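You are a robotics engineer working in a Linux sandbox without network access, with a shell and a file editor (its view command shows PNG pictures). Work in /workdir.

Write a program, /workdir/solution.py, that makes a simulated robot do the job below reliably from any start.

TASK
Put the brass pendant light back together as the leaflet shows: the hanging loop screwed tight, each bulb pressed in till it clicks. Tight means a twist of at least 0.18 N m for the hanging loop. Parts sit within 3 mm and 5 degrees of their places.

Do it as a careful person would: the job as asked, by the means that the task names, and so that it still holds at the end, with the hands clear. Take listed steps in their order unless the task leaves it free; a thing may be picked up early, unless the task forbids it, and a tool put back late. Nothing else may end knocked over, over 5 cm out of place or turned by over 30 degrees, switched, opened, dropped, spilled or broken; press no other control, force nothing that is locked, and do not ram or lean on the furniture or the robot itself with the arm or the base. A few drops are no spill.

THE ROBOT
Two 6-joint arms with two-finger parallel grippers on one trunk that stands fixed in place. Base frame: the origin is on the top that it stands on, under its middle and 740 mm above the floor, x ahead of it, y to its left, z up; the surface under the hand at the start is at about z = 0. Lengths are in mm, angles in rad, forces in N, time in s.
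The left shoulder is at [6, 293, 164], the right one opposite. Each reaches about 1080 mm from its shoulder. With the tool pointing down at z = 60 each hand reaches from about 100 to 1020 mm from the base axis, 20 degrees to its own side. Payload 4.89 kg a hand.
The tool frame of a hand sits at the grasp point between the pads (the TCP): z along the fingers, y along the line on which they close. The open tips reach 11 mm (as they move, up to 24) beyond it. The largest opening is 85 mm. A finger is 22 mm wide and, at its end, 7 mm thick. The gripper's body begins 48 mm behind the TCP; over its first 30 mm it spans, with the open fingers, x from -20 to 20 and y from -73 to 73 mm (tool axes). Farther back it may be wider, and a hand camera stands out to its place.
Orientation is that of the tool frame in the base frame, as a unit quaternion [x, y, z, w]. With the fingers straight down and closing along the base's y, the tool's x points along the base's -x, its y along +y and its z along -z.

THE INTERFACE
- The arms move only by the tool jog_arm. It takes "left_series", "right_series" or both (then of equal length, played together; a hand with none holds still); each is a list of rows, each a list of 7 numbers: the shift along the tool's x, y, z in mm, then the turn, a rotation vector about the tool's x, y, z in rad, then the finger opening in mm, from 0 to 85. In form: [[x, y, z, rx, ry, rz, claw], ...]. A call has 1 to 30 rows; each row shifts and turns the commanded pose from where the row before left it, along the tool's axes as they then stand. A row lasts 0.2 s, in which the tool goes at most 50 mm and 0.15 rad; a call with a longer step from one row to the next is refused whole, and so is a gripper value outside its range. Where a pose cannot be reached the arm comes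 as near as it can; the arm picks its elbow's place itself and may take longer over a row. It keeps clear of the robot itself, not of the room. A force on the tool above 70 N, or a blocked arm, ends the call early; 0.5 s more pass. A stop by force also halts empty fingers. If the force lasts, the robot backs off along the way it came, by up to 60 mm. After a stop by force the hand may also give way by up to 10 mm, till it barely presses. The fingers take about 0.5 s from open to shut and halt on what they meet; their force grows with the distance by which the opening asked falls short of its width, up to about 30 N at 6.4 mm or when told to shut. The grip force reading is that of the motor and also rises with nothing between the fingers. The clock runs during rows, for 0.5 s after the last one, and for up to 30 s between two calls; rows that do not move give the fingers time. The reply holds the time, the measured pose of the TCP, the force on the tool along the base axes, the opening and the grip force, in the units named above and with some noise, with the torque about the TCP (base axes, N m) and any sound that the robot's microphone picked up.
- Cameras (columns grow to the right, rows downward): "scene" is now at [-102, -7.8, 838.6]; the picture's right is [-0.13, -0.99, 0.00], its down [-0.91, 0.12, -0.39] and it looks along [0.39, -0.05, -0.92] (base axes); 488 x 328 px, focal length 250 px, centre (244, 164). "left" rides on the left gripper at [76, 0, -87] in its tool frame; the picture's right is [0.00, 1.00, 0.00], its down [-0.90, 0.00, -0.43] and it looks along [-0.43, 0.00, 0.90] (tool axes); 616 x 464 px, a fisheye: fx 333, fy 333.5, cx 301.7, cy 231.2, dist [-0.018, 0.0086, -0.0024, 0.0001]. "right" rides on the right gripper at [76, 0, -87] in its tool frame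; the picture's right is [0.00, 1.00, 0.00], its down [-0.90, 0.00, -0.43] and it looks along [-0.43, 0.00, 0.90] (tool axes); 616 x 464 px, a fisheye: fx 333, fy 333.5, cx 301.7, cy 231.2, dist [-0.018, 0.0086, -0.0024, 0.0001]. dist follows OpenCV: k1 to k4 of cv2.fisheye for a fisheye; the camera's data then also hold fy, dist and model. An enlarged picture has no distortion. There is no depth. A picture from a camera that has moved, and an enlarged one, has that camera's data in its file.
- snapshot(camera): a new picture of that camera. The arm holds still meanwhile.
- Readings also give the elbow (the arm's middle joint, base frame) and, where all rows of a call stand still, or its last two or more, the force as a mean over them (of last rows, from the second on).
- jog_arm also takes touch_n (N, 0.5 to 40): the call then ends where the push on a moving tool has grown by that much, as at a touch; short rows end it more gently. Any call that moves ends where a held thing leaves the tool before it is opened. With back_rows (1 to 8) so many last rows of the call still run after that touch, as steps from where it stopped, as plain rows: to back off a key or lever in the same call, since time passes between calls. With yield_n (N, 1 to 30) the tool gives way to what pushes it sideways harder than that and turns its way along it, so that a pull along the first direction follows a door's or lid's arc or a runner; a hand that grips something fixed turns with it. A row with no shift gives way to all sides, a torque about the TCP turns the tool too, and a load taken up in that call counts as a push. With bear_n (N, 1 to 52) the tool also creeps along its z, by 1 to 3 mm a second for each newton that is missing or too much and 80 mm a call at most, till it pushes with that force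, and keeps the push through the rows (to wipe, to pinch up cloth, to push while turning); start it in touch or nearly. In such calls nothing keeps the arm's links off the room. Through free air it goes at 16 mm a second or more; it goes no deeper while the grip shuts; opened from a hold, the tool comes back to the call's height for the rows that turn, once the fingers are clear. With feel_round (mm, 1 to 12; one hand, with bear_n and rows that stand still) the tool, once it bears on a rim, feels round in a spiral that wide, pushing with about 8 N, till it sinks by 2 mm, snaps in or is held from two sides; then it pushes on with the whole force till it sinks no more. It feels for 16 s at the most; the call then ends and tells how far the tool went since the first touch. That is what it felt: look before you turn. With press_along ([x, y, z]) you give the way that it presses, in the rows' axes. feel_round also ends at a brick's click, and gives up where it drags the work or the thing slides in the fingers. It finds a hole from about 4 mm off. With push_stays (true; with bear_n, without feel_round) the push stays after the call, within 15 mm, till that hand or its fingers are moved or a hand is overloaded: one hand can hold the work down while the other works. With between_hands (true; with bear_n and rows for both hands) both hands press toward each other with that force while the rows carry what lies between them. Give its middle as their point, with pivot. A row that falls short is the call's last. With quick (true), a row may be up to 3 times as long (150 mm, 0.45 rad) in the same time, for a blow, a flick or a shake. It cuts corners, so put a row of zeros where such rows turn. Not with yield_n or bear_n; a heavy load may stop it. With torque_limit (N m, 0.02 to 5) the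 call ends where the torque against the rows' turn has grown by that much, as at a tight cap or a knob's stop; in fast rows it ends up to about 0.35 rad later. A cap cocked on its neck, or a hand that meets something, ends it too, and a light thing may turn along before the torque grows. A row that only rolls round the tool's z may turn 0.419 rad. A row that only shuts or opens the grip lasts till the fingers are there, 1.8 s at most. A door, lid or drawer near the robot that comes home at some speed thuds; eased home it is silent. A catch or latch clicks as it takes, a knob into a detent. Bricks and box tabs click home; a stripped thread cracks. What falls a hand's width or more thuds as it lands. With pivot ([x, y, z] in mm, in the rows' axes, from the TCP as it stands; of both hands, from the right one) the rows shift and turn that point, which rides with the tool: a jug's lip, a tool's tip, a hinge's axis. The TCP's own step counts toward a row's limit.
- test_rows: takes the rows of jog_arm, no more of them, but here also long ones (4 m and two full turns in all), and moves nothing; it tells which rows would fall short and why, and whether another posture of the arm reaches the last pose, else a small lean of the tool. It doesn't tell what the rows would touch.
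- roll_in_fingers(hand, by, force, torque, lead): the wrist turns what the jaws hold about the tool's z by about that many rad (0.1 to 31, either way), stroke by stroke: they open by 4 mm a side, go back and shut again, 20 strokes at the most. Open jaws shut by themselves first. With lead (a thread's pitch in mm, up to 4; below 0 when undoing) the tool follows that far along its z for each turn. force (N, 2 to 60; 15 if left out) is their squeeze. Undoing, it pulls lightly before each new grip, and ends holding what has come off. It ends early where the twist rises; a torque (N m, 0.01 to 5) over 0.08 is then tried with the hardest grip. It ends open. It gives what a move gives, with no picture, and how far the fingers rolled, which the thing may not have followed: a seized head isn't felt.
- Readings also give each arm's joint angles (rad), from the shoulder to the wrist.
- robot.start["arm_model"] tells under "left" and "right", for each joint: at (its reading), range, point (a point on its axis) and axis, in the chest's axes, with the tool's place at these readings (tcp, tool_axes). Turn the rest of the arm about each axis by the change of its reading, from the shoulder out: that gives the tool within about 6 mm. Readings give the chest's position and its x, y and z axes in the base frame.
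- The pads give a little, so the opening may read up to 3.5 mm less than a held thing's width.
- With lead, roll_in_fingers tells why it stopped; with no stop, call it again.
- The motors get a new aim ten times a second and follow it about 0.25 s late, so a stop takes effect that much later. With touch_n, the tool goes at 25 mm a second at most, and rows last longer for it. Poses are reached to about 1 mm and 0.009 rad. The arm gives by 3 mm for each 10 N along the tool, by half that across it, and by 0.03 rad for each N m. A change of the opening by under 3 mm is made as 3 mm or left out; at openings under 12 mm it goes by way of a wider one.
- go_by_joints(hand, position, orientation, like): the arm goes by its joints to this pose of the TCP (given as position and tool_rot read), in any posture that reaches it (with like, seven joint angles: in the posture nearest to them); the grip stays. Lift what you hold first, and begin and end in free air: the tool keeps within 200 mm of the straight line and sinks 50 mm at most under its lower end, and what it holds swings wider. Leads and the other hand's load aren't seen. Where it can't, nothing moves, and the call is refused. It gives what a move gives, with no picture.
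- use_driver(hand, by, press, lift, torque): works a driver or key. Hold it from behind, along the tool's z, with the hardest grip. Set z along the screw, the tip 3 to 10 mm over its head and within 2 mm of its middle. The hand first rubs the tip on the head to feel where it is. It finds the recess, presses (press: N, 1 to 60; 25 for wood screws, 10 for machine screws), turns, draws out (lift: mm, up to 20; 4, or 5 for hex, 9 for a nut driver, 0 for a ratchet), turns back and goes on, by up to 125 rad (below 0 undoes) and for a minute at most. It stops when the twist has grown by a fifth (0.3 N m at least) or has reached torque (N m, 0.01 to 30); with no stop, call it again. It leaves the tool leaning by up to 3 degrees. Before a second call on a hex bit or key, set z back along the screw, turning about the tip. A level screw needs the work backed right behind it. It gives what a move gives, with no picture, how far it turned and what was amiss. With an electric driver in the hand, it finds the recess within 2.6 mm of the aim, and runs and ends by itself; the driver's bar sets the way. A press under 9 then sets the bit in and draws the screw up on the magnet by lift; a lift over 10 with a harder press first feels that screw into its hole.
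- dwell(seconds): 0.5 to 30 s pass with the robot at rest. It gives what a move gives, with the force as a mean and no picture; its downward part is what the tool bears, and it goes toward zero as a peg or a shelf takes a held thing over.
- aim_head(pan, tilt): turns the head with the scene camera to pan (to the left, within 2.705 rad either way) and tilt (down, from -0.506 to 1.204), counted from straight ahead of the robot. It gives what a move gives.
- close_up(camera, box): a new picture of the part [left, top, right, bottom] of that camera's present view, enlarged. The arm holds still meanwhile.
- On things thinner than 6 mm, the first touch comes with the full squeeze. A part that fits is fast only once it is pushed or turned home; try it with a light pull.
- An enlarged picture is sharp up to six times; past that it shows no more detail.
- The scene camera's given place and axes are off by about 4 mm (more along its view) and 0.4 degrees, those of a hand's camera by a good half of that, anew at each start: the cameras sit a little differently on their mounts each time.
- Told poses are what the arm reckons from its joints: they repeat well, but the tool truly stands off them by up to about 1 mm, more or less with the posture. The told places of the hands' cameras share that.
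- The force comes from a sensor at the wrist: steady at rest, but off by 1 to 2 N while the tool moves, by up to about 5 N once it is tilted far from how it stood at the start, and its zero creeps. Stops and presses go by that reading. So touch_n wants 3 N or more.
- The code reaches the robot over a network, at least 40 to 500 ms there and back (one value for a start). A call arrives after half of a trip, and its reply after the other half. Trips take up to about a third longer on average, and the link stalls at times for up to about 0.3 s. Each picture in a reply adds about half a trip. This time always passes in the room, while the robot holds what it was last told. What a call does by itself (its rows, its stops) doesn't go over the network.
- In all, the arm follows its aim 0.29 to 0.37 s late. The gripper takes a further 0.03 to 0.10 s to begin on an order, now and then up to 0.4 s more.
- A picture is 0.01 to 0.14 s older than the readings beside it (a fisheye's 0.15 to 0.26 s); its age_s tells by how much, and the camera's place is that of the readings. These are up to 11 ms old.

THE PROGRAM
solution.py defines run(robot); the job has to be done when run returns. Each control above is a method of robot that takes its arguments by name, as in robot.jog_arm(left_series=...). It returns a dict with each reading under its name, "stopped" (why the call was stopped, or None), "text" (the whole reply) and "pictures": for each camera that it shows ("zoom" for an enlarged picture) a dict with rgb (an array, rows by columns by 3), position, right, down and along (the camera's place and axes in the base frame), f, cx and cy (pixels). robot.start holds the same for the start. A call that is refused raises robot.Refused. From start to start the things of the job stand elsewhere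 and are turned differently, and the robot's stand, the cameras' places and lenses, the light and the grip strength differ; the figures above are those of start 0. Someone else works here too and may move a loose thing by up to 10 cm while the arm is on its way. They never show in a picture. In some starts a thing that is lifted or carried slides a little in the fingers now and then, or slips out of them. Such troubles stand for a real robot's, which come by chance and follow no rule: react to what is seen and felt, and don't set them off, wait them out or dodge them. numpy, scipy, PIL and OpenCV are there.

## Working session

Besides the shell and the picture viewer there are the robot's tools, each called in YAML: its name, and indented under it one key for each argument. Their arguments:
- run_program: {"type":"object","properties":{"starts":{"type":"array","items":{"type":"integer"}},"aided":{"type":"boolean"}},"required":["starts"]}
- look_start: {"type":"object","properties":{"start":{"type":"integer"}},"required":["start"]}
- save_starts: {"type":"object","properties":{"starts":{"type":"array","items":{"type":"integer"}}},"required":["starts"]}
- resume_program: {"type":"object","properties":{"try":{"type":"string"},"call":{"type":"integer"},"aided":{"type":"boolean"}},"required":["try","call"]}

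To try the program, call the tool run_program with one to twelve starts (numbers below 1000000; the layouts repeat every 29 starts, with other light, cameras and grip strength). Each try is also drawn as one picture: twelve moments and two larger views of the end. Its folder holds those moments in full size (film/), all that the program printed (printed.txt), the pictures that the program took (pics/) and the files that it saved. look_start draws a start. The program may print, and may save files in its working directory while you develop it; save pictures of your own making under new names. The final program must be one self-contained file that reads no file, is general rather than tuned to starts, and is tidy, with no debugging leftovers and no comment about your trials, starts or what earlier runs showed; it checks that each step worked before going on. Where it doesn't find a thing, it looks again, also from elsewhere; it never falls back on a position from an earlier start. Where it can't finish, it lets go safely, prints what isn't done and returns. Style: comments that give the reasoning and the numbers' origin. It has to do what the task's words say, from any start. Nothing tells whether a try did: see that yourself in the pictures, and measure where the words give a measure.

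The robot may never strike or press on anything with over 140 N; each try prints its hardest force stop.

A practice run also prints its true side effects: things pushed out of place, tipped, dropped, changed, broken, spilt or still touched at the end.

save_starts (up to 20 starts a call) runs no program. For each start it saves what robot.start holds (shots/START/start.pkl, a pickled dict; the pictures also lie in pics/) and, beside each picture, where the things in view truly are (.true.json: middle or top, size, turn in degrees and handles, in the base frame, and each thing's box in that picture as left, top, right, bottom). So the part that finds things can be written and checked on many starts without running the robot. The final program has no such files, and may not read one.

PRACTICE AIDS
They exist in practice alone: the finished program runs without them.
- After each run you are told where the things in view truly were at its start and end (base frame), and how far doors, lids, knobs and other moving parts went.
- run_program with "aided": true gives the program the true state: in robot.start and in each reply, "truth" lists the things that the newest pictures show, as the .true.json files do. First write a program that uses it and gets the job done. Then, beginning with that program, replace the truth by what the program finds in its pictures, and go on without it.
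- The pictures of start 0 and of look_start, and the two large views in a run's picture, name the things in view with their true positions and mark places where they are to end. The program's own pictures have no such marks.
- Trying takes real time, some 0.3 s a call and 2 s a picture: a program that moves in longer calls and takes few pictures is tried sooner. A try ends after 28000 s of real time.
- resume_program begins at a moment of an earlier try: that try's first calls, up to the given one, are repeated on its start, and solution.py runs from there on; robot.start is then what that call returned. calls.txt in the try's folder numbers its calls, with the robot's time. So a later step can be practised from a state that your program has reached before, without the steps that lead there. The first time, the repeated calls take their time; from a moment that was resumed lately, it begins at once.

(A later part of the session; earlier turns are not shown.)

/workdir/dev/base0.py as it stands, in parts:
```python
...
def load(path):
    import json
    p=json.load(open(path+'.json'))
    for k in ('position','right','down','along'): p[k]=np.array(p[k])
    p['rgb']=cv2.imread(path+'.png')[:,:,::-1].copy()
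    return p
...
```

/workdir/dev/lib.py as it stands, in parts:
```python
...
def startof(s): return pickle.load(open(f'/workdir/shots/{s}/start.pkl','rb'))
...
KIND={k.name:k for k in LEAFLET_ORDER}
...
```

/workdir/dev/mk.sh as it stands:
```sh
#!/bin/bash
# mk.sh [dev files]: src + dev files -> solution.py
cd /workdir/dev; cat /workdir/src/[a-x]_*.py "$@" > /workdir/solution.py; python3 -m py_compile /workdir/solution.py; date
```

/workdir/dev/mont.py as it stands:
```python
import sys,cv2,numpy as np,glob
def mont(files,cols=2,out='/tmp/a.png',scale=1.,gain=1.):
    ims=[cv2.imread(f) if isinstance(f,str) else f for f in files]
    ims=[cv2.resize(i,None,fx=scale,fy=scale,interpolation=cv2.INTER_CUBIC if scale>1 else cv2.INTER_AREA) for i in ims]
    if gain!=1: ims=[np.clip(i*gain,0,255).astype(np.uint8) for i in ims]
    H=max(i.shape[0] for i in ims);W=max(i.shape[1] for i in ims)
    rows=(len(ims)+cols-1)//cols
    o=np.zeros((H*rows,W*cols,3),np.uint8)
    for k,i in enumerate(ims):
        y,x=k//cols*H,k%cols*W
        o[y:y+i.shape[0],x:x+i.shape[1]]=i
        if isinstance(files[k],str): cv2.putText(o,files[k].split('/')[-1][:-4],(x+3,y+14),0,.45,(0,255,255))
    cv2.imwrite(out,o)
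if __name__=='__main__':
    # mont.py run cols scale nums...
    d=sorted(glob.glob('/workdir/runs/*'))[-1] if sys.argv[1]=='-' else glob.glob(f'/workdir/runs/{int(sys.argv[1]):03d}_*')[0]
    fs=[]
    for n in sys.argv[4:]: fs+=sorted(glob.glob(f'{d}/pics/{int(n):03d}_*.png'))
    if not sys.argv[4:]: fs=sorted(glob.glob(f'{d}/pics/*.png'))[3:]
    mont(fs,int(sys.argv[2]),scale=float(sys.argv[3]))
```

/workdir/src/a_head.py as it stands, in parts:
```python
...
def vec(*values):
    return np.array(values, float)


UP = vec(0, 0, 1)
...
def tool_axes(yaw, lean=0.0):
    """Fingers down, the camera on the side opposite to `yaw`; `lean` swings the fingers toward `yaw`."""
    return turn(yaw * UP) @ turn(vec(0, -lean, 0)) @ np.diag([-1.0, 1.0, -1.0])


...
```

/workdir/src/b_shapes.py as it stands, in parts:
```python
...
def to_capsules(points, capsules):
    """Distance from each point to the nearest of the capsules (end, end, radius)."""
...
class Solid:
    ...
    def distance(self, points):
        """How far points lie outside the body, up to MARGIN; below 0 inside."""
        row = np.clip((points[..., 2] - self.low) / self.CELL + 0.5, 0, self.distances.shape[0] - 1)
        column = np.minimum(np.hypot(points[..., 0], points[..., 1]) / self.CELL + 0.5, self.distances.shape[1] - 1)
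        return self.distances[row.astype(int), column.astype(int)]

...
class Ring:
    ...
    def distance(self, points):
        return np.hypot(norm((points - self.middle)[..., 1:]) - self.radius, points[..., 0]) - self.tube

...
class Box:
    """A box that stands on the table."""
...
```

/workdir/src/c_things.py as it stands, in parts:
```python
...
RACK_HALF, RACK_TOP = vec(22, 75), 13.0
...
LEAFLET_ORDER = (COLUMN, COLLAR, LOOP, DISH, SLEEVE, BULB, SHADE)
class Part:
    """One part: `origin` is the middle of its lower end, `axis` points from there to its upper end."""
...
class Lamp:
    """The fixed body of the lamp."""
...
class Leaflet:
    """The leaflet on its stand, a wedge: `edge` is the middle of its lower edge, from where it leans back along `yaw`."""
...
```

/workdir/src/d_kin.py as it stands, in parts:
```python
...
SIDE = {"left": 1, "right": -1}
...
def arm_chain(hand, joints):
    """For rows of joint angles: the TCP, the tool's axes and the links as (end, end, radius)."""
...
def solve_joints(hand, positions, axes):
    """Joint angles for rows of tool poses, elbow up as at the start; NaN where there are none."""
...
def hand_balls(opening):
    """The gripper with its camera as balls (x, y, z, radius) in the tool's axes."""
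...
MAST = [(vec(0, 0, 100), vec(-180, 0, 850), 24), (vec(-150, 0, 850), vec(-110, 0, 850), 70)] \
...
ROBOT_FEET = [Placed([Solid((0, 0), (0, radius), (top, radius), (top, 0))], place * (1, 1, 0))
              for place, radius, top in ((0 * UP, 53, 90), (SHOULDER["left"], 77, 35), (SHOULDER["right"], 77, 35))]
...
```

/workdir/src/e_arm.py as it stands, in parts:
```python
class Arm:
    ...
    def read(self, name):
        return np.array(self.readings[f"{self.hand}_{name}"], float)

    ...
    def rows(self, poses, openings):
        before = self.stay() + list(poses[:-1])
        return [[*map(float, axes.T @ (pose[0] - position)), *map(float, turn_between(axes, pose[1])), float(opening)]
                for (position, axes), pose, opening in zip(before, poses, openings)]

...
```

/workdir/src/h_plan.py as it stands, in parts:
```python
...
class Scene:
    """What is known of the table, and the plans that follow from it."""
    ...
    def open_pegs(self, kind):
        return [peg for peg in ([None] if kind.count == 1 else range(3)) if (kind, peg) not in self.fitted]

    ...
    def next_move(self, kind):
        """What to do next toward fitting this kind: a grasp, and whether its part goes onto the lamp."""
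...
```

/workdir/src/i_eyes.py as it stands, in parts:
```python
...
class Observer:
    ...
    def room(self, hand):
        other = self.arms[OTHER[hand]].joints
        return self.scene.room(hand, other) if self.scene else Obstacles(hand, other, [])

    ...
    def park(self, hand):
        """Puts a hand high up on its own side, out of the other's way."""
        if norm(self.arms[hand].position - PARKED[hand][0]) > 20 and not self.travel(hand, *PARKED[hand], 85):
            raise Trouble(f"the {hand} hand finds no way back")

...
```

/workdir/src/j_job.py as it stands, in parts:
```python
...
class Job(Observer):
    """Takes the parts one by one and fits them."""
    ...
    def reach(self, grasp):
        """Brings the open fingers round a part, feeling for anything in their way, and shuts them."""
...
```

```bash
cd /workdir/runs; grep -n -B14 -A6 "TROUBLE" 019_start3/log.txt | cut -c1-250 | cut -d- -f2- | head -70; echo; echo ======; grep -B9 -A3 "TROUBLE" 019_start9/log.txt | cut -c1-250 | head -32; echo =====; grep -B7 -A3 "TROUBLE" 019_start23/log.txt | cut -c1-290 | head -36
```

```text
  58   93.2       jog_ l {'touch_n': 12.0} at [415.1  21.8  92.9] F [-0.2  0.3 -0.9] w 57.2 |  []
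  59   94.8   put_down
  60   94.8    held shade moved [0.5 0.  0.2] lean 0.4 (0.2) share 0.56 reach 4 true-est [0.5 0.1 0.3] tilt 0 yaw -159.0
  60   94.8    held shade moved [0.4 0.  0.2] lean 0.4 (0.1) share 0.56 reach 12 true-est [0.5 0.1 0.3] tilt 0 yaw -159.0
  63  105.3       jog_ l {'touch_n': 5.0} at [542.1  18.9  68.4] F [ 0.5 -1.   2.8] w 57.2 |  []
  64  106.6       jog_ l {'touch_n': 5.0} at [542.3  18.8  68.2] F [ 0.2 -0.1  1.2] w 57.2 | stopped in row 3 (left hand): TOUCH; the c []
  66  110.8   laid [540.   20.   49.9] rise 1.57
  66  110.8 STEP column
  66  110.8   plan column at [217.4   9.8  35. ] left fit lean 0 tilt 0 w 26 gap 7.1 merit 21.0 (0s)
  70  114.3    rest column [220.1  11.9  35. ] moved [2.7 2.1 0. ] yaw 0 (0) share 0.72 reach 7 true-est [-0.1 -0.9 -0. ] tilt 0 yaw 117.0
  73  122.3       jog_ l {'touch_n': 5.0} at [220.4  11.9  78.1] F [ 0.5 -0.2  0.5] w 40.0 |  []
  74  122.3    rest column [219.9  11.9  35. ] moved [-0.2 -0.   0. ] yaw 0 (0) share 0.73 reach 4 true-est [ 0.1 -0.9 -0. ] tilt 0 yaw 117.0
  75  125.1   gripped w 26.0 (26.0) gap 7.1
  76  128.1       jog_ l {'touch_n': 12.0} at [220.4  36.6 105.7] F [ 0.2 -0.1  0.1] w 0.0 | stopped in row 11 (left hand): the held thing left the tool; the commanded pose is now the []
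31:  77  129.8 TROUBLE in step : the blue glass column slipped out of the fingers
  77  129.8 RECOVER
  77  129.8 SURVEY
  97  152.4   CHANGE gone [] new ['column[216.  36.  35.] r1.6 true-est [ 4.6  1.  -0. ] tilt 0 yaw 113.0']
  97  152.4   lamp [300.1  70.4   0. ] -0.001 missing [] rack [ 228.  -185.8    0. ] leaflet [497.5 403.2   0. ] (3s) ['shade[420. -81.]', 'shade[ 332. -330.]', 'shade[540.  20.]', 'sleeve[342. 215.]', 'sleeve[454. 439.]', 'sleeve[228. 291.]', 'co
  97  152.4 STEP column
  97  152.4   plan column at [216.4  36.   35. ] left fit lean 0 tilt 0 w 26 gap 7.1 merit 23.0 (0s)
-
 318  684.9    held bulb moved [-8.2  0.   0.9] lean -51.8 (-13.7) share 0.42 reach 12 true-est [ 0.2 -0.2  6.4] tilt 7 yaw 12.0
 319  687.5   lined up peg 0 yaw 15 gap 8.7 miss [ 0.1 -0.1]
 320  690.1       jog_ r {'touch_n': 12.0} at [421.7  74.2 145.1] F [-1.9  0.7  2. ] w 18.8 | stopped in row 7 (right hand): TOUCH; the  []
 320  690.1   lowered to 1.5
 323  694.5       jog_ r {} at [421.8  74.3 143.8] F [-2.8  0.6 12.8] w 18.8 |  ['heard: snap']
 327  699.8    seat bulb -0.7 share 0.62 true-est [-0.4 -0.   0.7] tilt 0 yaw 12.0
 327  699.8 STEP bulb
 327  699.8   plan bulb at [ 142.5 -129.9    9.6] right fit lean 75 tilt 15 w 19 gap 6.9 merit 20.8 (1s)
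 331  705.3    rest bulb [ 142.2 -129.2    9.6] moved [ 0.5 -0.6  0. ] yaw 50 (-0) share 0.74 reach 7 true-est [-0.2 -0.8  0.4] tilt 90 yaw -130.0
 334  714.6       jog_ r {'touch_n': 5.0} at [ 147.3 -123.9   26.1] F [-0.4  0.1  0.5] w 33.6 |  []
 335  714.6    rest bulb [ 142.2 -129.4    9.6] moved [-0.  -0.1  0. ] yaw 50 (-0) share 0.66 reach 4 true-est [-0.2 -0.6  0.4] tilt 90 yaw -130.0
 336  717.0   gripped w 18.8 (19.1) gap 6.9
 337  719.0       jog_ r {'touch_n': 12.0} at [ 147.4 -123.8   51.1] F [-0.4  0.4 -0.3] w 18.8 |  []
 340  724.3       jog_ r {} at [269.4 101.6 153.6] F [-0.7  0.2 -1.4] w 0.0 | stopped in row 12 (right hand): the force on the tool passed its limit at 100 N (the readi ['stops so far: 1, the hardest at 100 N']
187: 340  724.3 TROUBLE in travel : the right hand was stopped in row 12 (right hand): the force on the tool passed its limit at 100 N (the readings are from after the stop); the commanded pose is now the measured one
 340  724.3 RECOVER
 340  724.3 SURVEY
 342  730.1       jog_ r {} at [ 407.7 -492.5  425.5] F [-0.7  0.5 -0.1] w 85.2 |  ['stops so far: 1, the hardest at 100 N']
 344  733.1       jog_ l {} at [559.6 269.5 410.7] F [-0.7  0.6  0.3] w 85.2 |  ['stops so far: 1, the hardest at 100 N']
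 347  736.1       jog_ l {} at [399.5  90.3 410.1] F [-0.2  0.8 -0.2] w 85.2 |  ['stops so far: 1, the hardest at 100 N']
 350  739.1       jog_ l {} at [169.7 169.7 409.1] F [ 0.  -0.1  0.2] w 85.2 |  ['stops so far: 1, the hardest at 100 N']

======
 220  549.0   lined up peg 2 yaw 300 gap 7.9 miss [ 0.  -0.6]
 221  553.2       jog_ l {'touch_n': 12.0} at [ 248.1 -121.5  119.4] F [0.  0.3 4.7] w 24.3 |  []
 221  553.2   lowered to -0.5
 225  558.5    seat sleeve 1.8 share 0.44 true-est [-0.2 -0.2  0.3] tilt 0 yaw -1.0
 225  558.5 STEP sleeve
 225  558.5   plan sleeve at [ 32.7 310.7  22.3] left fit lean -45 tilt 45 w 24 gap 6.9 merit 16.4 (1s)
 229  565.6    rest sleeve [ 35.9 309.2  22.3] moved [ 3.2 -1.5  0. ] yaw 0 (0) share 0.19 reach 7 true-est [-0.9  0.8 -0.3] tilt 0 yaw -49.0
 233  569.3    rest sleeve [ 35.6 309.2  22.3] moved [ 2.9 -1.5  0. ] yaw 0 (0) share 0.54 reach 7 true-est [-0.6  0.8 -0.3] tilt 0 yaw -49.0
 236  577.3       jog_ l {'touch_n': 5.0} at [ 33.7 299.6  88. ] F [ 1.5  0.  -0.9] w 38.3 |  ["left hand out of reach, approached as far as the arm can: row 11 (row 11: the arm would meet the robot's body; short by 4.0 mm and 0.0 rad)"]
 237  579.1 TROUBLE in reach : the left hand cannot reach a pose
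 237  579.1 RECOVER
 237  579.1 STEP sleeve
 237  579.1   plan sleeve at [ 35.6 309.2  22.3] left fit lean -45 tilt 45 w 24 gap 6.9 merit 18.3 (0s)
 241  582.9    rest sleeve [ 42.8 306.3  22.3] moved [ 7.3 -2.9  0. ] yaw 0 (0) share 0.15 reach 7 true-est [-7.8  3.7 -0.3] tilt 0 yaw -49.0
 245  586.6    rest sleeve [ 35.7 309.3  22.3] moved [0.1 0.1 0. ] yaw 0 (0) share 0.57 reach 7 true-est [-0.7  0.7 -0.3] tilt 0 yaw -49.0
 248  594.7       jog_ l {'touch_n': 5.0} at [ 33.  299.6  87.2] F [ 1.7 -0.5 -1. ] w 38.9 |  ["left hand out of reach, approached as far as the arm can: row 11 (row 11: the arm would meet the robot's body; short by 4.0 mm and 0.0 rad)"]
 249  596.5 TROUBLE in reach : the left hand cannot reach a pose
 249  596.5 RECOVER
 249  596.5 STEP sleeve
 249  596.5   plan sleeve at [ 35.7 309.3  22.3] left fit lean -45 tilt 45 w 24 gap 6.9 merit 18.3 (0s)
 253  600.3    rest sleeve [ 40.3 306.6  22.3] moved [ 4.7 -2.7  0. ] yaw 0 (0) share 0.16 reach 7 true-est [-5.3  3.4 -0.3] tilt 0 yaw -49.0
 257  604.1    rest sleeve [ 35.7 309.2  22.3] moved [ 0.  -0.1  0. ] yaw 0 (0) share 0.57 reach 7 true-est [-0.7  0.8 -0.3] tilt 0 yaw -49.0
 260  612.3       jog_ l {'touch_n': 5.0} at [ 33.8 299.2  87.9] F [ 1.6 -0.2 -1. ] w 39.2 |  ["left hand out of reach, approached as far as the arm can: row 11 (row 11: the arm would meet the robot's body; short by 4.0 mm and 0.0 rad)"]
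 261  614.1 TROUBLE in reach : the left hand cannot reach a pose
 261  614.1 RECOVER
 261  614.1 STEP sleeve
 261  614.1   plan sleeve at [ 35.7 309.2  22.3] left fit lean -45 tilt 45 w 24 gap 6.9 merit 18.3 (0s)
 265  618.0    rest sleeve [ 35.8 309.2  22.3] moved [0.1 0.  0. ] yaw 0 (0) share 0.25 reach 7 true-est [-0.8  0.8 -0.3] tilt 0 yaw -49.0
 269  621.8    rest sleeve [ 35.7 309.3  22.3] moved [0.  0.1 0. ] yaw 0 (0) share 0.59 reach 7 true-est [-0.7  0.7 -0.3] tilt 0 yaw -49.0
 272  629.9       jog_ l {'touch_n': 5.0} at [ 32.9 299.8  87.6] F [ 1.6  0.1 -1.1] w 38.9 |  ["left hand out of reach, approached as far as the arm can: row 11 (row 11: the arm would meet the robot's body; short by 4.0 mm and 0.0 rad)"]
 273  631.6 TROUBLE in reach : the left hand cannot reach a pose
 273  631.6 RECOVER
=====
 138  357.8   lowered to -0.3
 142  362.4    seat dish 0.3 share 0.61 true-est [-0.1 -0.5 -0.1] tilt 0 yaw -32.0
 142  362.4 STEP dish
 142  362.4   plan dish at [310.3 427.8   7.1] left fit lean 0 tilt 0 w 59 gap 6.9 merit 23.0 (0s)
 146  368.8    rest dish [311.7 428.3   7.1] moved [1.4 0.5 0. ] yaw 0 (0) share 0.87 reach 7 true-est [ 0.3 -0.3 -0.1] tilt 0 yaw -31.0
 146  368.8    rest sleeve [242.1 455.   22.3] moved [ 2.1 -1.   0. ] yaw 0 (0) share 0.63 reach 5 true-est [-0.1 -1.  -0.3] tilt 0 yaw -164.0
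 149  377.5       jog_ l {'touch_n': 5.0} at [311.5 428.4  24.6] F [ 0.5 -0.3  0.5] w 73.3 |  ["left hand out of reach, approached as far as the arm can: row 24 (row 24: the arm would meet the robot's body; short by 4.0 mm and 0.0 rad)"]
 150  379.8 TROUBLE in reach : the left hand cannot reach a pose
 150  379.8 RECOVER
 150  379.8 STEP dish
 150  379.8   plan dish at [311.7 428.3   7.1] left fit lean 0 tilt 0 w 59 gap 6.9 merit 23.0 (1s)
 154  382.3    rest dish [311.7 428.1   7.1] moved [ 0.1 -0.2  0. ] yaw 0 (0) share 0.86 reach 7 true-est [ 0.3 -0.1 -0.1] tilt 0 yaw -31.0
 154  382.3    rest sleeve [242.2 454.8  22.3] moved [ 0.1 -0.2  0. ] yaw 0 (0) share 0.64 reach 5 true-est [-0.2 -0.8 -0.3] tilt 0 yaw -164.0
 155  382.3    test_rows left hand would fall short: row 8 (row 8: the arm would meet the robot's body; short by 4.0 mm and 0.0 rad; no clear posture reaches the last pose from here; it does with the tool turned by [-0.244, 0.07, 0.0] rad about the base axes)
 155  382.3    no travel left [311.7 428.1 138. ]
 155  382.3 TROUBLE in reach : the hand cannot get to the amber glass dish in this way
 155  382.3 RECOVER
 155  382.3 STEP dish
 155  382.3   plan dish at [311.7 428.1   7.1] left fit lean 0 tilt 0 w 59 gap 6.9 merit 23.0 (1s)
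 159  386.2    rest dish [311.9 428.1   7.1] moved [0.1 0.  0. ] yaw 0 (0) share 0.86 reach 7 true-est [ 0.1 -0.1 -0.1] tilt 0 yaw -31.0
 159  386.2    rest sleeve [242.6 454.6  22.3] moved [ 0.3 -0.2  0. ] yaw 0 (0) share 0.63 reach 5 true-est [-0.6 -0.6 -0.3] tilt 0 yaw -164.0
 160  386.2    test_rows left hand would fall short: row 8 (row 8: the arm would meet the robot's body; short by 4.0 mm and 0.0 rad; no clear posture reaches the last pose from here; it does with the tool turned by [-0.227, 0.14, 0.0] rad about the base axes)
 160  386.2    no travel left [311.9 428.1 138. ]
 160  386.2 TROUBLE in reach : the hand cannot get to the amber glass dish in this way
 160  386.2 RECOVER
 160  386.2 STEP dish
 160  386.2   plan dish at [311.9 428.1   7.1] left fit lean 0 tilt 0 w 59 gap 6.9 merit 22.9 (1s)
 164  390.1    rest dish [312.1 427.9   7.1] moved [ 0.2 -0.2  0. ] yaw 0 (0) share 0.86 reach 7 true-est [-0.1  0.1 -0.1] tilt 0 yaw -31.0
 164  390.1    rest sleeve [242.6 454.5  22.3] moved [ 0.1 -0.1  0. ] yaw 0 (0) share 0.66 reach 5 true-est [-0.6 -0.5 -0.3] tilt 0 yaw -164.0
 165  390.1    test_rows left hand would fall short: row 8 (row 8: the arm would meet the robot's body; short by 4.0 mm and 0.0 rad; no clear posture reaches the last pose from here; it does with the tool turned by [-0.262, 0.0, 0.0] rad about the base axes)
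 165  390.1    no travel left [312.1 427.9 138. ]
 165  390.1 TROUBLE in reach : the hand cannot get to the amber glass dish in this way
 165  390.1 RECOVER
 165  390.1 STEP dish
 165  390.1   plan dish at [312.1 427.9   7.1] left fit lean 0 tilt 0 w 59 gap 6.9 merit 22.8 (1s)
 169  394.1    rest dish [312.1 428.    7.1] moved [0.  0.1 0. ] yaw 0 (0) share 0.86 reach 7 true-est [-0.1  0.  -0.1] tilt 0 yaw -31.0
```

```bash
cd /workdir
cat > dev/x8.py <<'E'
def experiment(robot):
    job=Job(robot); job.park('right'); job.park('left'); h=('left','right')[int(robot.start['left_position'][0])%2]; arm=job.arms[h]; side=SIDE[h]
    rnd=np.random.default_rng(int(robot.start['left_position'][0]*10)); out=[]; room=job.room(h); q0=arm.joints
    while len(out)<500:
        lean=rnd.uniform(-1.1,1.1) if rnd.random()<.8 else rnd.uniform(-1.9,1.9)
        p=vec(rnd.uniform(-30,520),side*rnd.uniform(-200,640),rnd.uniform(20,70) if abs(lean)<1.1 and rnd.random()<.7 else rnd.uniform(130,260)); R=tool_axes(rnd.uniform(-np.pi,np.pi),lean)
        q=solve_joints(h,p,R)[0]
        if np.isnan(q).any(): continue
        pos,ax,links=arm_chain(h,q); b=hand_balls(50); pts=np.vstack([pos+b[:,:3]@ax[0].T]+[np.linspace(s[0],e[0],5) for s,e,r in links[5:]]); rad=np.r_[b[:,3],[41]*15]
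        if (pts[:,2]-rad).min()<-5: continue
        g=min((to_capsules(pts,[(s[0],e[0],r) for s,e,r in links[:3]]+MAST)-rad).min(),(ROBOT_FEET[0].distance(pts)-rad).min())
        if not -5<g<75: continue
        up=solve_joints(h,p+200*UP,R)[0]
        if np.isnan(up).any() or abs(up-q).max()>1.2: continue
        Q=np.vstack([np.linspace(q0,up,11)[1:],np.linspace(up,q,21)[1:]]); pos,ax,_=arm_chain(h,Q)
        try: t=robot.r.test_rows(**{f'{h}_series':arm.rows(list(zip(pos,ax)),[85]*30)})['text']
        except robot.Refused as e: t='REFUSED'
        out.append((h,Q,t))
    _pickle.dump(out,open('reach.pkl','wb'))
E
dev/mk.sh spy.py x8.py; python3 - <<'E'
import sys; sys.path.insert(0,'/workdir/dev')
from lib import *
print([int(startof(s)['left_position'][0])%2 for s in range(8)])
E
grep -A30 " 327 " runs/019_start3/log.txt | grep -v "stops so far: 1.*\]$" | cut -c1-200 | head -5; grep -A60 "TROUBLE in travel" runs/019_start3/log.txt | grep -E "CHANGE|plan|lamp" | cut -c1-220; sed -n '338,342p' runs/019_start3/calls.txt | cut -c1-1500
```

```text
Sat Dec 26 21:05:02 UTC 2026
[1, 1, 1, 0, 0, 0, 0, 0]
 327  699.8    seat bulb -0.7 share 0.62 true-est [-0.4 -0.   0.7] tilt 0 yaw 12.0
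 327  699.8 STEP bulb
 327  699.8   plan bulb at [ 142.5 -129.9    9.6] right fit lean 75 tilt 15 w 19 gap 6.9 merit 20.8 (1s)
 331  705.3    rest bulb [ 142.2 -129.2    9.6] moved [ 0.5 -0.6  0. ] yaw 50 (-0) share 0.74 reach 7 true-est [-0.2 -0.8  0.4] tilt 90 yaw -130.0
 334  714.6       jog_ r {'touch_n': 5.0} at [ 147.3 -123.9   26.1] F [-0.4  0.1  0.5] w 33.6 |  []
 362  752.0   CHANGE gone [] new ['bulb[144. 257.  10.] r0.0 true-est [ 3.  -0.1  0.4] tilt 90 yaw -20.0']
 362  752.0   lamp [300.1  70.4   0. ] -0.001 missing [] rack [ 228.  -185.5    0. ] leaflet [497.5 403.2   0. ] (4s) ['shade[ 332. -330.]', 'shade[420. -81.]', 'shade[540.  20.]', 'bulb[ 136. -276.]', 'bulb[144. 257.]']
 362  752.0   plan bulb at [ 136.  -276.     9.6] right fit lean 45 tilt 45 w 19 gap 6.9 merit 20.5 (1s)
 388  800.8   plan bulb at [144.  257.1   9.6] left fit lean 45 tilt 45 w 19 gap 6.9 merit 19.9 (0s)
338 720.7 s jog_arm
339 721.3 s test_rows
340 724.3 s jog_arm
341 724.7 s test_rows
342 730.1 s jog_arm
```

run_program:
  starts: [0,1,2,3]
  aided: true

```text
start 0: the program ran to its end; ended at 239 s after 504 calls; force stops 0; side effects: none; picture: runs/020_start0/film.png
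truly, at the start (base frame, mm): amber glass dish middle [175.0, 182.0, 7.0], turned -167.0 degrees; candle sleeve middle [363.0, 157.0, 22.0], turned 113.0 degrees; frosted glass shade middle [388.0, -252.0, 50.0], turned 69.0 degrees; amber glass dish middle [394.0, -69.0, 7.0], turned -169.0 degrees; candle sleeve middle [160.0, -72.0, 22.0], turned 37.0 degrees; frosted glass shade middle [489.0, -217.0, 50.0], turned 60.0 degrees; amber glass dish middle [370.0, 90.0, 7.0], turned 93.0 degrees; candle sleeve middle [302.0, 313.0, 22.0], turned 0.0 degrees; frosted glass shade middle [251.0, -202.0, 50.0], turned 109.0 degrees; blue glass column middle [363.0, -163.0, 35.0], turned -120.0 degrees; brass collar middle [1.0, 284.0, 10.0], turned -93.0 degrees; candle bulb middle [210.0, -483.0, 10.0], turned -15.0 degrees; candle bulb middle [237.0, -350.0, 10.0], turned 65.0 degrees; candle bulb middle [-25.0, -189.0, 10.0], turned 143.0 degrees; hanging loop middle [314.0, -379.0, 9.0], turned -99.0 degrees; leaflet middle [544.0, 154.0, 133.0], turned -91.0 degrees
truly, at the end (base frame, mm): amber glass dish middle [175.0, 182.0, 7.0], turned -167.0 degrees; candle sleeve middle [363.0, 157.0, 22.0], turned 113.0 degrees; frosted glass shade middle [388.0, -252.0, 50.0], turned 69.0 degrees; amber glass dish middle [394.0, -69.0, 7.0], turned -169.0 degrees; candle sleeve middle [160.0, -72.0, 22.0], turned 37.0 degrees; frosted glass shade middle [489.0, -217.0, 50.0], turned 60.0 degrees; amber glass dish middle [370.0, 90.0, 7.0], turned 93.0 degrees; candle sleeve middle [302.0, 313.0, 22.0], turned 0.0 degrees; frosted glass shade middle [251.0, -202.0, 50.0], turned 109.0 degrees; blue glass column middle [363.0, -163.0, 35.0], turned -120.0 degrees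; brass collar middle [1.0, 284.0, 10.0], turned -93.0 degrees; candle bulb middle [210.0, -483.0, 10.0], turned -15.0 degrees; candle bulb middle [237.0, -350.0, 10.0], turned 65.0 degrees; candle bulb middle [-25.0, -189.0, 10.0], turned 143.0 degrees; hanging loop middle [314.0, -379.0, 9.0], turned -99.0 degrees

start 1: the program ran to its end; ended at 37 s after 504 calls; force stops 0; side effects: none; picture: runs/020_start1/film.png
truly, at the start (base frame, mm): amber glass dish middle [244.0, -140.0, 7.0], turned -117.0 degrees; candle sleeve middle [363.0, 50.0, 22.0], turned 178.0 degrees; frosted glass shade middle [499.0, -309.0, 50.0], turned -29.0 degrees; amber glass dish middle [253.0, 397.0, 7.0], turned 176.0 degrees; candle sleeve middle [363.0, -16.0, 22.0], turned 19.0 degrees; frosted glass shade middle [405.0, -195.0, 50.0], turned 22.0 degrees; amber glass dish middle [328.0, 224.0, 7.0], turned -9.0 degrees; candle sleeve middle [86.0, 81.0, 22.0], turned 144.0 degrees; frosted glass shade middle [218.0, -441.0, 50.0], turned 107.0 degrees; blue glass column middle [282.0, 132.0, 35.0], turned -157.0 degrees; brass collar middle [180.0, 55.0, 10.0], turned 32.0 degrees; candle bulb middle [199.0, 118.0, 10.0], turned -132.0 degrees; candle bulb middle [500.0, -229.0, 10.0], turned 172.0 degrees; hanging loop middle [283.0, 9.0, 9.0], turned -61.0 degrees; leaflet middle [492.0, 292.0, 133.0], turned -90.0 degrees
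truly, at the end (base frame, mm): amber glass dish middle [244.0, -140.0, 7.0], turned -117.0 degrees; candle sleeve middle [363.0, 50.0, 22.0], turned 178.0 degrees; frosted glass shade middle [499.0, -309.0, 50.0], turned -29.0 degrees; amber glass dish middle [253.0, 397.0, 7.0], turned 176.0 degrees; candle sleeve middle [363.0, -16.0, 22.0], turned 19.0 degrees; frosted glass shade middle [405.0, -195.0, 50.0], turned 22.0 degrees; amber glass dish middle [328.0, 224.0, 7.0], turned -9.0 degrees; candle sleeve middle [86.0, 81.0, 22.0], turned 144.0 degrees; frosted glass shade middle [218.0, -441.0, 50.0], turned 107.0 degrees; blue glass column middle [282.0, 132.0, 35.0], turned -157.0 degrees; brass collar middle [180.0, 55.0, 10.0], turned 32.0 degrees; candle bulb middle [199.0, 118.0, 10.0], turned -132.0 degrees; candle bulb middle [500.0, -229.0, 10.0], turned 172.0 degrees; candle bulb middle [-25.0, -337.0, 10.0], turned 34.0 degrees; hanging loop middle [283.0, 9.0, 9.0], turned -61.0 degrees; leaflet middle [492.0, 292.0, 133.0], turned -90.0 degrees

start 2: the program ran to its end; ended at 108 s after 504 calls; force stops 0; side effects: none; picture: runs/020_start2/film.png
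truly, at the start (base frame, mm): amber glass dish middle [305.0, 34.0, 7.0], turned 72.0 degrees; candle sleeve middle [301.0, -43.0, 22.0], turned -59.0 degrees; frosted glass shade middle [317.0, -398.0, 50.0], turned 63.0 degrees; amber glass dish middle [400.0, 167.0, 7.0], turned 2.0 degrees; candle sleeve middle [323.0, 185.0, 22.0], turned -77.0 degrees; frosted glass shade middle [537.0, -144.0, 50.0], turned 74.0 degrees; amber glass dish middle [174.0, 298.0, 7.0], turned -130.0 degrees; candle sleeve middle [432.0, 43.0, 22.0], turned -12.0 degrees; frosted glass shade middle [446.0, -330.0, 50.0], turned 69.0 degrees; blue glass column middle [491.0, -230.0, 35.0], turned 152.0 degrees; brass collar middle [440.0, -101.0, 10.0], turned 69.0 degrees; candle bulb middle [108.0, -134.0, 10.0], turned -85.0 degrees; candle bulb middle [281.0, -230.0, 10.0], turned 116.0 degrees; candle bulb middle [368.0, -511.0, 10.0], turned -11.0 degrees; hanging loop middle [407.0, -175.0, 9.0], turned -139.0 degrees; leaflet middle [599.0, 170.0, 133.0], turned -90.0 degrees
truly, at the end (base frame, mm): amber glass dish middle [305.0, 34.0, 7.0], turned 72.0 degrees; candle sleeve middle [301.0, -43.0, 22.0], turned -59.0 degrees; frosted glass shade middle [317.0, -398.0, 50.0], turned 63.0 degrees; amber glass dish middle [400.0, 167.0, 7.0], turned 2.0 degrees; candle sleeve middle [323.0, 185.0, 22.0], turned -77.0 degrees; frosted glass shade middle [537.0, -144.0, 50.0], turned 74.0 degrees; amber glass dish middle [174.0, 298.0, 7.0], turned -130.0 degrees; candle sleeve middle [432.0, 43.0, 22.0], turned -12.0 degrees; frosted glass shade middle [446.0, -330.0, 50.0], turned 69.0 degrees; blue glass column middle [491.0, -230.0, 35.0], turned 152.0 degrees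; brass collar middle [440.0, -101.0, 10.0], turned 69.0 degrees; candle bulb middle [108.0, -134.0, 10.0], turned -85.0 degrees; candle bulb middle [281.0, -230.0, 10.0], turned 116.0 degrees; candle bulb middle [368.0, -511.0, 10.0], turned -11.0 degrees; hanging loop middle [407.0, -175.0, 9.0], turned -139.0 degrees

start 3: the program ran to its end; ended at 120 s after 504 calls; force stops 0; side effects: none; picture: runs/020_start3/film.png
truly, at the start (base frame, mm): amber glass dish middle [299.0, 422.0, 7.0], turned 152.0 degrees; candle sleeve middle [229.0, 291.0, 22.0], turned 32.0 degrees; frosted glass shade middle [415.0, 22.0, 50.0], turned -159.0 degrees; amber glass dish middle [169.0, 105.0, 7.0], turned -180.0 degrees; candle sleeve middle [344.0, 215.0, 22.0], turned -4.0 degrees; frosted glass shade middle [421.0, -80.0, 50.0], turned 109.0 degrees; amber glass dish middle [362.0, 287.0, 7.0], turned -60.0 degrees; candle sleeve middle [456.0, 438.0, 22.0], turned -147.0 degrees; frosted glass shade middle [333.0, -329.0, 50.0], turned 85.0 degrees; blue glass column middle [220.0, 11.0, 35.0], turned 117.0 degrees; brass collar middle [262.0, 226.0, 10.0], turned 130.0 degrees; candle bulb middle [139.0, -276.0, 10.0], turned -116.0 degrees; candle bulb middle [142.0, -130.0, 10.0], turned -130.0 degrees; candle bulb middle [487.0, -260.0, 10.0], turned -8.0 degrees; hanging loop middle [143.0, -75.0, 9.0], turned 64.0 degrees; leaflet middle [596.0, 404.0, 133.0], turned -89.0 degrees
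truly, at the end (base frame, mm): amber glass dish middle [299.0, 422.0, 7.0], turned 152.0 degrees; candle sleeve middle [229.0, 291.0, 22.0], turned 32.0 degrees; frosted glass shade middle [415.0, 22.0, 50.0], turned -159.0 degrees; amber glass dish middle [169.0, 105.0, 7.0], turned -180.0 degrees; candle sleeve middle [344.0, 215.0, 22.0], turned -4.0 degrees; frosted glass shade middle [421.0, -80.0, 50.0], turned 109.0 degrees; amber glass dish middle [362.0, 287.0, 7.0], turned -60.0 degrees; candle sleeve middle [456.0, 438.0, 22.0], turned -147.0 degrees; frosted glass shade middle [333.0, -329.0, 50.0], turned 85.0 degrees; blue glass column middle [220.0, 11.0, 35.0], turned 117.0 degrees; brass collar middle [262.0, 226.0, 10.0], turned 130.0 degrees; candle bulb middle [139.0, -276.0, 10.0], turned -116.0 degrees; candle bulb middle [142.0, -130.0, 10.0], turned -130.0 degrees; candle bulb middle [487.0, -260.0, 10.0], turned -8.0 degrees; hanging loop middle [143.0, -75.0, 9.0], turned 64.0 degrees; leaflet middle [596.0, 404.0, 133.0], turned -89.0 degrees
```

```bash
cd /workdir/dev; cat > s1.py <<'E'
from lib import *
import collections
D=[x for f in glob.glob('/workdir/runs/020_*/reach.pkl') for x in pickle.load(open(f,'rb'))]
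C=collections.Counter(); S=[]
for h,Q,t in D:
    m=re.search(r'\(row (\d+): ([^;]*); short by ([\d.]+) mm and ([\d.]+)',t)
    if 'fall short' not in t: C[t[:40]]+=1; n=30 if t!='REFUSED' else 0; why=None
    else: n=int(m[1])-1; why=m[2]; C[why]+=1
    S+=[(h,Q[i],1,None) for i in range(max(n-1,9),n)]+([(h,Q[n],0,why)] if why else [])+[(h,Q[i],1,None) for i in range(9,n-1,5)]
print(C)
pickle.dump(S,open('/tmp/S.pkl','wb'))
def pairs(h,Q):
    pos,ax,L=arm_chain(h,Q); b=hand_balls(85); 
    groups={'fingers':b[(b[:,2]>-48)],'body':b[(b[:,2]<=-48)&(b[:,0]<50)],'cam':b[b[:,0]>=50]}
    P={k:(pos[:,None]+np.einsum('nij,mj->nmi',ax,v[:,:3]),v[:,3]) for k,v in groups.items()}
    for i in (4,5,6,7): s,e,r=L[i]; P[f'L{i}']=(np.moveaxis(np.linspace(s,e,12),0,1),np.full(12,r))
    O={f'L{i}':[L[i]] for i in range(5)}; O['mast']=MAST[:2]; O['bar']=MAST[2:]; O['foot']=[(0*UP,40*UP,53)]
    return {(a,o):(to_capsules(p,c)-r).min(1) for a,(p,r) in P.items() for o,c in O.items() if not (a[0]=='L' and o[0]=='L' and int(a[1])-int(o[1])<3)}
G={}; ok=[]; why=[]
for h in SIDE:
    T=[s for s in S if s[0]==h]; g=pairs(h,np.array([s[1] for s in T])); ok+=[s[2] for s in T]; why+=[s[3] for s in T]
    for k,v in g.items(): G[k]=np.r_[G.get(k,[]),v]
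ok=np.array(ok,bool); body=np.array([w is not None and 'body' in w for w in why])
lo={k:np.percentile(v[ok],.05) for k,v in G.items()}
K=list(G); M=np.array([G[k]-lo[k] for k in K]); near=M.argmin(0)
for i,k in enumerate(K):
    f=body&(near==i)
    if f.sum(): print(k,f'ok min {lo[k]:.0f}','fails',f.sum(),np.percentile(G[k][f],[5,25,50,75,95,100]).round())
E
python3 s1.py
```

```text
Counter({'every row is in reach': 1755, "the arm would meet the robot's body": 127, 'the arm would meet the other arm': 118})
('fingers', 'L0') ok min 23 fails 10 [17. 19. 20. 23. 27. 28.]
('fingers', 'L1') ok min 13 fails 10 [ 8.  9. 11. 13. 17. 18.]
('fingers', 'L2') ok min 29 fails 33 [21. 29. 31. 32. 35. 36.]
('fingers', 'L4') ok min 53 fails 7 [-9.  5. 17. 25. 35. 38.]
('fingers', 'mast') ok min -3 fails 2 [-8. -8. -8. -7. -7. -7.]
('fingers', 'foot') ok min 11 fails 1 [-2. -2. -2. -2. -2. -2.]
('body', 'L0') ok min 34 fails 3 [22. 26. 32. 32. 33. 33.]
('body', 'L1') ok min 17 fails 3 [ 5.  5.  6.  9. 12. 12.]
('body', 'L2') ok min 33 fails 3 [31. 33. 36. 37. 37. 38.]
('body', 'L4') ok min 21 fails 4 [18. 18. 19. 20. 24. 24.]
('body', 'mast') ok min -1 fails 1 [-12. -12. -12. -12. -12. -12.]
('cam', 'L0') ok min 48 fails 1 [23. 23. 23. 23. 23. 23.]
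('cam', 'L1') ok min 19 fails 2 [10. 10. 10. 10. 10. 10.]
('cam', 'L2') ok min 30 fails 2 [21. 22. 23. 23. 24. 24.]
('L4', 'mast') ok min 32 fails 7 [14. 18. 23. 34. 69. 84.]
('L4', 'foot') ok min 144 fails 1 [140. 140. 140. 140. 140. 140.]
('L5', 'L0') ok min 40 fails 20 [31. 32. 33. 35. 37. 39.]
('L5', 'L1') ok min 49 fails 1 [48. 48. 48. 48. 48. 48.]
('L6', 'L1') ok min 35 fails 1 [25. 25. 25. 25. 25. 25.]
('L6', 'L2') ok min 32 fails 2 [26. 26. 26. 26. 26. 26.]
('L7', 'L0') ok min 94 fails 2 [62. 70. 79. 88. 96. 97.]
('L7', 'L2') ok min 69 fails 2 [55. 57. 59. 61. 63. 64.]
('L7', 'L4') ok min 27 fails 3 [23. 34. 47. 63. 76. 79.]
('L7', 'mast') ok min 3 fails 6 [-8. -4.  0.  3.  5.  6.]
```

```bash
cd /workdir/dev; cat > s2.py <<'E'
from lib import *
exec(open('s1.py').read().split('def pairs')[1].split('G={}')[0].join(['def pairs','']))
def show(h,p,R):
    q=solve_joints(h,vec(*p),R); g=pairs(h,q); print(p,q[0].round(2),[(k,round(float(v[0]))) for k,v in sorted(g.items(),key=lambda kv:kv[1][0])[:5]])
for yaw in (0,.3,-.3,.6): show('left',(311.5,428.4,20.6),tool_axes(yaw))
import glob
for run,call in (('019_start23',142),('019_start9',225),('019_start8',332)):
    st=pickle.load(open(f'/workdir/runs/{run}/states.pkl','rb'))[call]; sc=scene_of(st)
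    kind=[k for k in LEAFLET_ORDER if sc.open_pegs(k)][0]; g,_=sc.next_move(kind); print(run,g.hand,g.axes[:,2],g.axes[:,1]); show(g.hand,g.position,g.axes)
    if run=='019_start9': show(g.hand,(33.7,299.6,85),g.axes)
E
cat >> lib.py <<'E'
def scene_of(d):
    def P(t): p=Part(KIND[t[0]],t[1],t[2]); p.ready=t[3]; return p
    sc=Scene(np.array(d['table']),Lamp(*d['lamp']),d['leaflet'] and Leaflet(np.array(d['leaflet'][0]),d['leaflet'][1]),d['rack'] and Box(np.array(d['rack'][0]),d['rack'][1],RACK_HALF,RACK_TOP))
    sc.loose=[P(t) for t in d['loose']]; sc.fitted={(KIND[t[0]],g):P(t) for g,t in d['fitted']}; return sc
def state(run,call): return pickle.load(open(f'/workdir/runs/{run}/states.pkl','rb'))[call]
E
python3 s2.py
```

```text
(311.5, 428.4, 20.6) [-0.59 -0.32  2.78  2.46  1.57 -0.59] [(('L6', 'L2'), 31), (('L6', 'L1'), 37), (('L4', 'L0'), 38), (('L5', 'L0'), 39), (('L5', 'L2'), 45)]
(311.5, 428.4, 20.6) [-0.59 -0.32  2.78  2.46  1.57 -0.29] [(('L6', 'L2'), 31), (('L6', 'L1'), 37), (('L4', 'L0'), 38), (('L5', 'L0'), 39), (('L5', 'L2'), 45)]
(311.5, 428.4, 20.6) [-0.59 -0.32  2.78  2.46  1.57 -0.89] [(('L6', 'L2'), 31), (('L6', 'L1'), 37), (('L4', 'L0'), 38), (('L5', 'L0'), 39), (('L5', 'L2'), 45)]
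(311.5, 428.4, 20.6) [-0.59 -0.32  2.78  2.46  1.57  0.01] [(('L6', 'L2'), 31), (('L6', 'L1'), 37), (('L4', 'L0'), 38), (('L5', 'L0'), 39), (('L5', 'L2'), 45)]
019_start23 left [ 0.  0. -1.] [-0.5   0.87  0.  ]
[310.27 427.82  20.93] [-0.6  -0.33  2.78  2.46  1.57 -0.07] [(('L6', 'L2'), 30), (('L6', 'L1'), 36), (('L4', 'L0'), 37), (('L5', 'L0'), 38), (('L5', 'L2'), 44)]
019_start9 left [ 0.18  0.68 -0.71] [ 0.97 -0.26  0.  ]
[ 30.13 301.16  43.84] [ 1.35 -0.15  2.6   1.73  1.9  -0.35] [(('cam', 'L1'), 35), (('cam', 'L0'), 47), (('fingers', 'L0'), 53), (('fingers', 'L1'), 60), (('body', 'L1'), 61)]
(33.7, 299.6, 85) [ 1.34 -0.27  2.54  1.54  1.91 -0.36] [(('fingers', 'L1'), 38), (('body', 'L1'), 43), (('cam', 'L1'), 46), (('fingers', 'L2'), 48), (('fingers', 'L0'), 52)]
019_start8 right [-0.3   0.   -0.96] [-0.96  0.    0.3 ]
[ 161.25 -255.36   30.17] [ 0.17 -0.5   2.75  1.96  1.52 -1.41] [(('body', 'L1'), 25), (('body', 'L2'), 34), (('fingers', 'L1'), 37), (('fingers', 'L2'), 46), (('L6', 'L2'), 46)]
```

```bash
cd /workdir/dev; cat > s3.py <<'E'
from lib import *
from scipy.optimize import minimize
S=pickle.load(open('/tmp/S.pkl','rb')); S=[s for s in S if s[2] or 'body' in s[3]]
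S+=[('left',vec(-0.59,-0.32,2.78,2.46,1.57,-0.59),0,'b'),('left',vec(1.34,-0.27,2.54,1.54,1.91,-0.36),0,'b'),('right',vec(0.17,-0.5,2.75,1.96,1.52,-1.41),0,'b')]*3
Q=np.array([s[1] for s in S]); ok=np.array([s[2] for s in S],bool)
pos,ax,L=arm_chain('left',Q*np.where(np.array([s[0] for s in S])[:,None]=='left',1,1))   # mirror symmetric in joint angles
def dist(p,caps): return to_capsules(p,caps)
P={f'z{z}':(pos+ax[:,:,2]*z)[:,None] for z in (10,-20,-50,-80,-110,-150,-200)}
P['side']=np.stack([pos+ax@vec(0,y,-70) for y in (-45,45)],1); P['tips']=np.stack([pos+ax@vec(0,y,-10) for y in (-45,45)],1); P['cam']=(pos+ax@vec(82,0,-99))[:,None]
for i in (4,5,6): P[f'L{i}']=np.moveaxis(np.linspace(L[i][0],L[i][1],12),0,1)
O={f'L{i}':[(L[i][0],L[i][1],0)] for i in (0,1,2,4)}; O['mast']=[(a,b,0) for a,b,r in MAST[:1]]; O['foot']=[(0*UP,60*UP,0)]
PK,OK=list(P),list(O)
Dm=np.array([[dist(P[a],O[o]).min(1)+(999 if a[0]=='L' and o[0]=='L' and int(a[1])-int(o[1])<3 or a in('z-200',) and o=='L4' else 0) for o in OK] for a in PK])
for i,a in enumerate(PK): print(a.ljust(6),' '.join(f'{o}:{Dm[i,j][ok].min():4.0f}' for j,o in enumerate(OK)))
lo=Dm[:,:,ok].min(2); m=(Dm-lo[:,:,None]).reshape(-1,len(ok)); f=m[:,~ok]; print('unexplained',np.sort(f.min(0))[-25:].round())
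import collections
print(collections.Counter((PK[i//len(OK)],OK[i%len(OK)]) for i in f.argmin(0)).most_common())
print([( PK[i//len(OK)],OK[i%len(OK)],round(v)) for i,v in zip(f.argmin(0)[-3:],f.min(0)[-3:])])
E
python3 s3.py
```

```text
z10    L0:  99 L1:  88 L2:  89 L4:  88 mast:  64 foot:  75
z-20   L0: 108 L1: 107 L2: 107 L4:  91 mast:  83 foot:  90
z-50   L0: 119 L1: 114 L2: 114 L4:  97 mast:  86 foot: 110
z-80   L0: 136 L1: 128 L2: 129 L4: 102 mast:  89 foot: 119
z-110  L0: 157 L1: 147 L2: 148 L4: 103 mast:  92 foot: 124
z-150  L0: 188 L1: 140 L2: 146 L4: 104 mast:  82 foot: 127
z-200  L0: 219 L1: 144 L2: 146 L4:1120 mast:  61 foot: 131
side   L0: 122 L1: 102 L2: 113 L4:  86 mast:  48 foot:  83
tips   L0:  96 L1:  88 L2:  86 L4:  86 mast:  42 foot:  59
cam    L0: 115 L1:  99 L2: 102 L4:  23 mast:  68 foot:  88
L4     L0: 143 L1: 151 L2:1130 L4: 999 mast:  83 foot: 215
L5     L0: 142 L1: 148 L2: 136 L4:1006 mast:  67 foot: 115
L6     L0: 186 L1: 134 L2: 121 L4:1126 mast:  57 foot: 110
unexplained [0. 0. 0. 0. 0. 0. 0. 0. 0. 0. 0. 0. 0. 0. 0. 0. 0. 0. 0. 0. 0. 0. 0. 0. 0.]
[(('L4', 'L2'), 81), (('L5', 'L0'), 22), (('cam', 'L2'), 3), (('tips', 'L1'), 3), (('side', 'L4'), 3), (('z10', 'L1'), 2), (('side', 'L1'), 2), (('z-80', 'L4'), 2), (('L4', 'mast'), 2), (('side', 'L0'), 2), (('z10', 'L0'), 2), (('L6', 'L1'), 1), (('tips', 'mast'), 1), (('cam', 'L1'), 1), (('tips', 'L2'), 1), (('tips', 'L0'), 1), (('z-150', 'L4'), 1), (('L5', 'L1'), 1), (('side', 'mast'), 1), (('z10', 'L2'), 1), (('z-110', 'L2'), 1), (('tips', 'foot'), 1), (('z-50', 'L4'), 1)]
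[('L4', 'L2', 0), ('L4', 'L2', 0), ('L4', 'L2', 0)]
```

```bash
cd /workdir/dev; sed -i "s/lo=Dm\[:,:,ok\].min(2);/lo=np.minimum(Dm[:,:,ok].min(2),400);/" s3.py; cat >> s3.py <<'E'
# additive model: threshold = radius of the mover + radius of the obstacle
from scipy.optimize import linprog
def loss(v):
    g=(Dm-v[:len(PK),None,None]-v[None,len(PK):,None]).min((0,1))
    return np.logaddexp(0,(g[~ok]+2)/2).sum()*3+np.logaddexp(0,-g[ok]/2).sum()
v=np.r_[[30,45,50,65,80,75,70,45,25,35,60,70,55],[65,62,62,30,10,35]].astype(float)
v=minimize(loss,v,method='Powell',options=dict(maxfev=9000,xtol=.1)).x
g=(Dm-v[:len(PK),None,None]-v[None,len(PK):,None]).min((0,1)); print(dict(zip(PK+OK,v.round()))); print('fails',np.sort(g[~ok])[-20:].round(),'ok',np.sort(g[ok])[[0,5,10,20,40,80,160,320]].round(),ok.sum(),g[-3:])
E
python3 s3.py | tail -6
```

```text
L6     L0: 186 L1: 134 L2: 121 L4:1126 mast:  57 foot: 110
unexplained [13. 13. 14. 14. 14. 14. 15. 15. 15. 15. 16. 16. 16. 16. 16. 16. 16. 16. 17. 18. 20. 23. 25. 66. 73.]
[(('tips', 'L1'), 28), (('L5', 'L0'), 22), (('side', 'L2'), 11), (('tips', 'L0'), 9), (('side', 'L4'), 8), (('z10', 'L0'), 8), (('z10', 'L1'), 7), (('L4', 'mast'), 7), (('L6', 'mast'), 6), (('L4', 'L0'), 5), (('cam', 'L2'), 3), (('z-150', 'L4'), 3), (('side', 'L0'), 3), (('tips', 'mast'), 2), (('tips', 'L2'), 2), (('side', 'L1'), 2), (('z-80', 'L4'), 2), (('L6', 'L1'), 1), (('cam', 'L1'), 1), (('L5', 'L1'), 1), (('side', 'mast'), 1), (('z10', 'L2'), 1), (('z-110', 'L2'), 1), (('tips', 'foot'), 1), (('z-50', 'L4'), 1)]
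[('L4', 'L0', 2), ('z10', 'L0', 16), ('side', 'L2', 6)]
{'z10': np.float64(41.0), 'z-20': np.float64(41.0), 'z-50': np.float64(49.0), 'z-80': np.float64(65.0), 'z-110': np.float64(89.0), 'z-150': np.float64(91.0), 'z-200': np.float64(62.0), 'side': np.float64(52.0), 'tips': np.float64(37.0), 'cam': np.float64(9.0), 'L4': np.float64(23.0), 'L5': np.float64(14.0), 'L6': np.float64(59.0), 'L0': np.float64(69.0), 'L1': np.float64(55.0), 'L2': np.float64(70.0), 'mast': np.float64(10.0), 'foot': np.float64(-64.0)}
fails [ 4.  4.  4.  5.  5.  5.  5.  5.  6.  8.  8. 11. 11. 11. 12. 15. 15. 16. 54. 61.] ok [-21. -14. -11.  -8.  -6.  -2.   2.   9.] 9293 [-4.09  4.07 -2.87]
```

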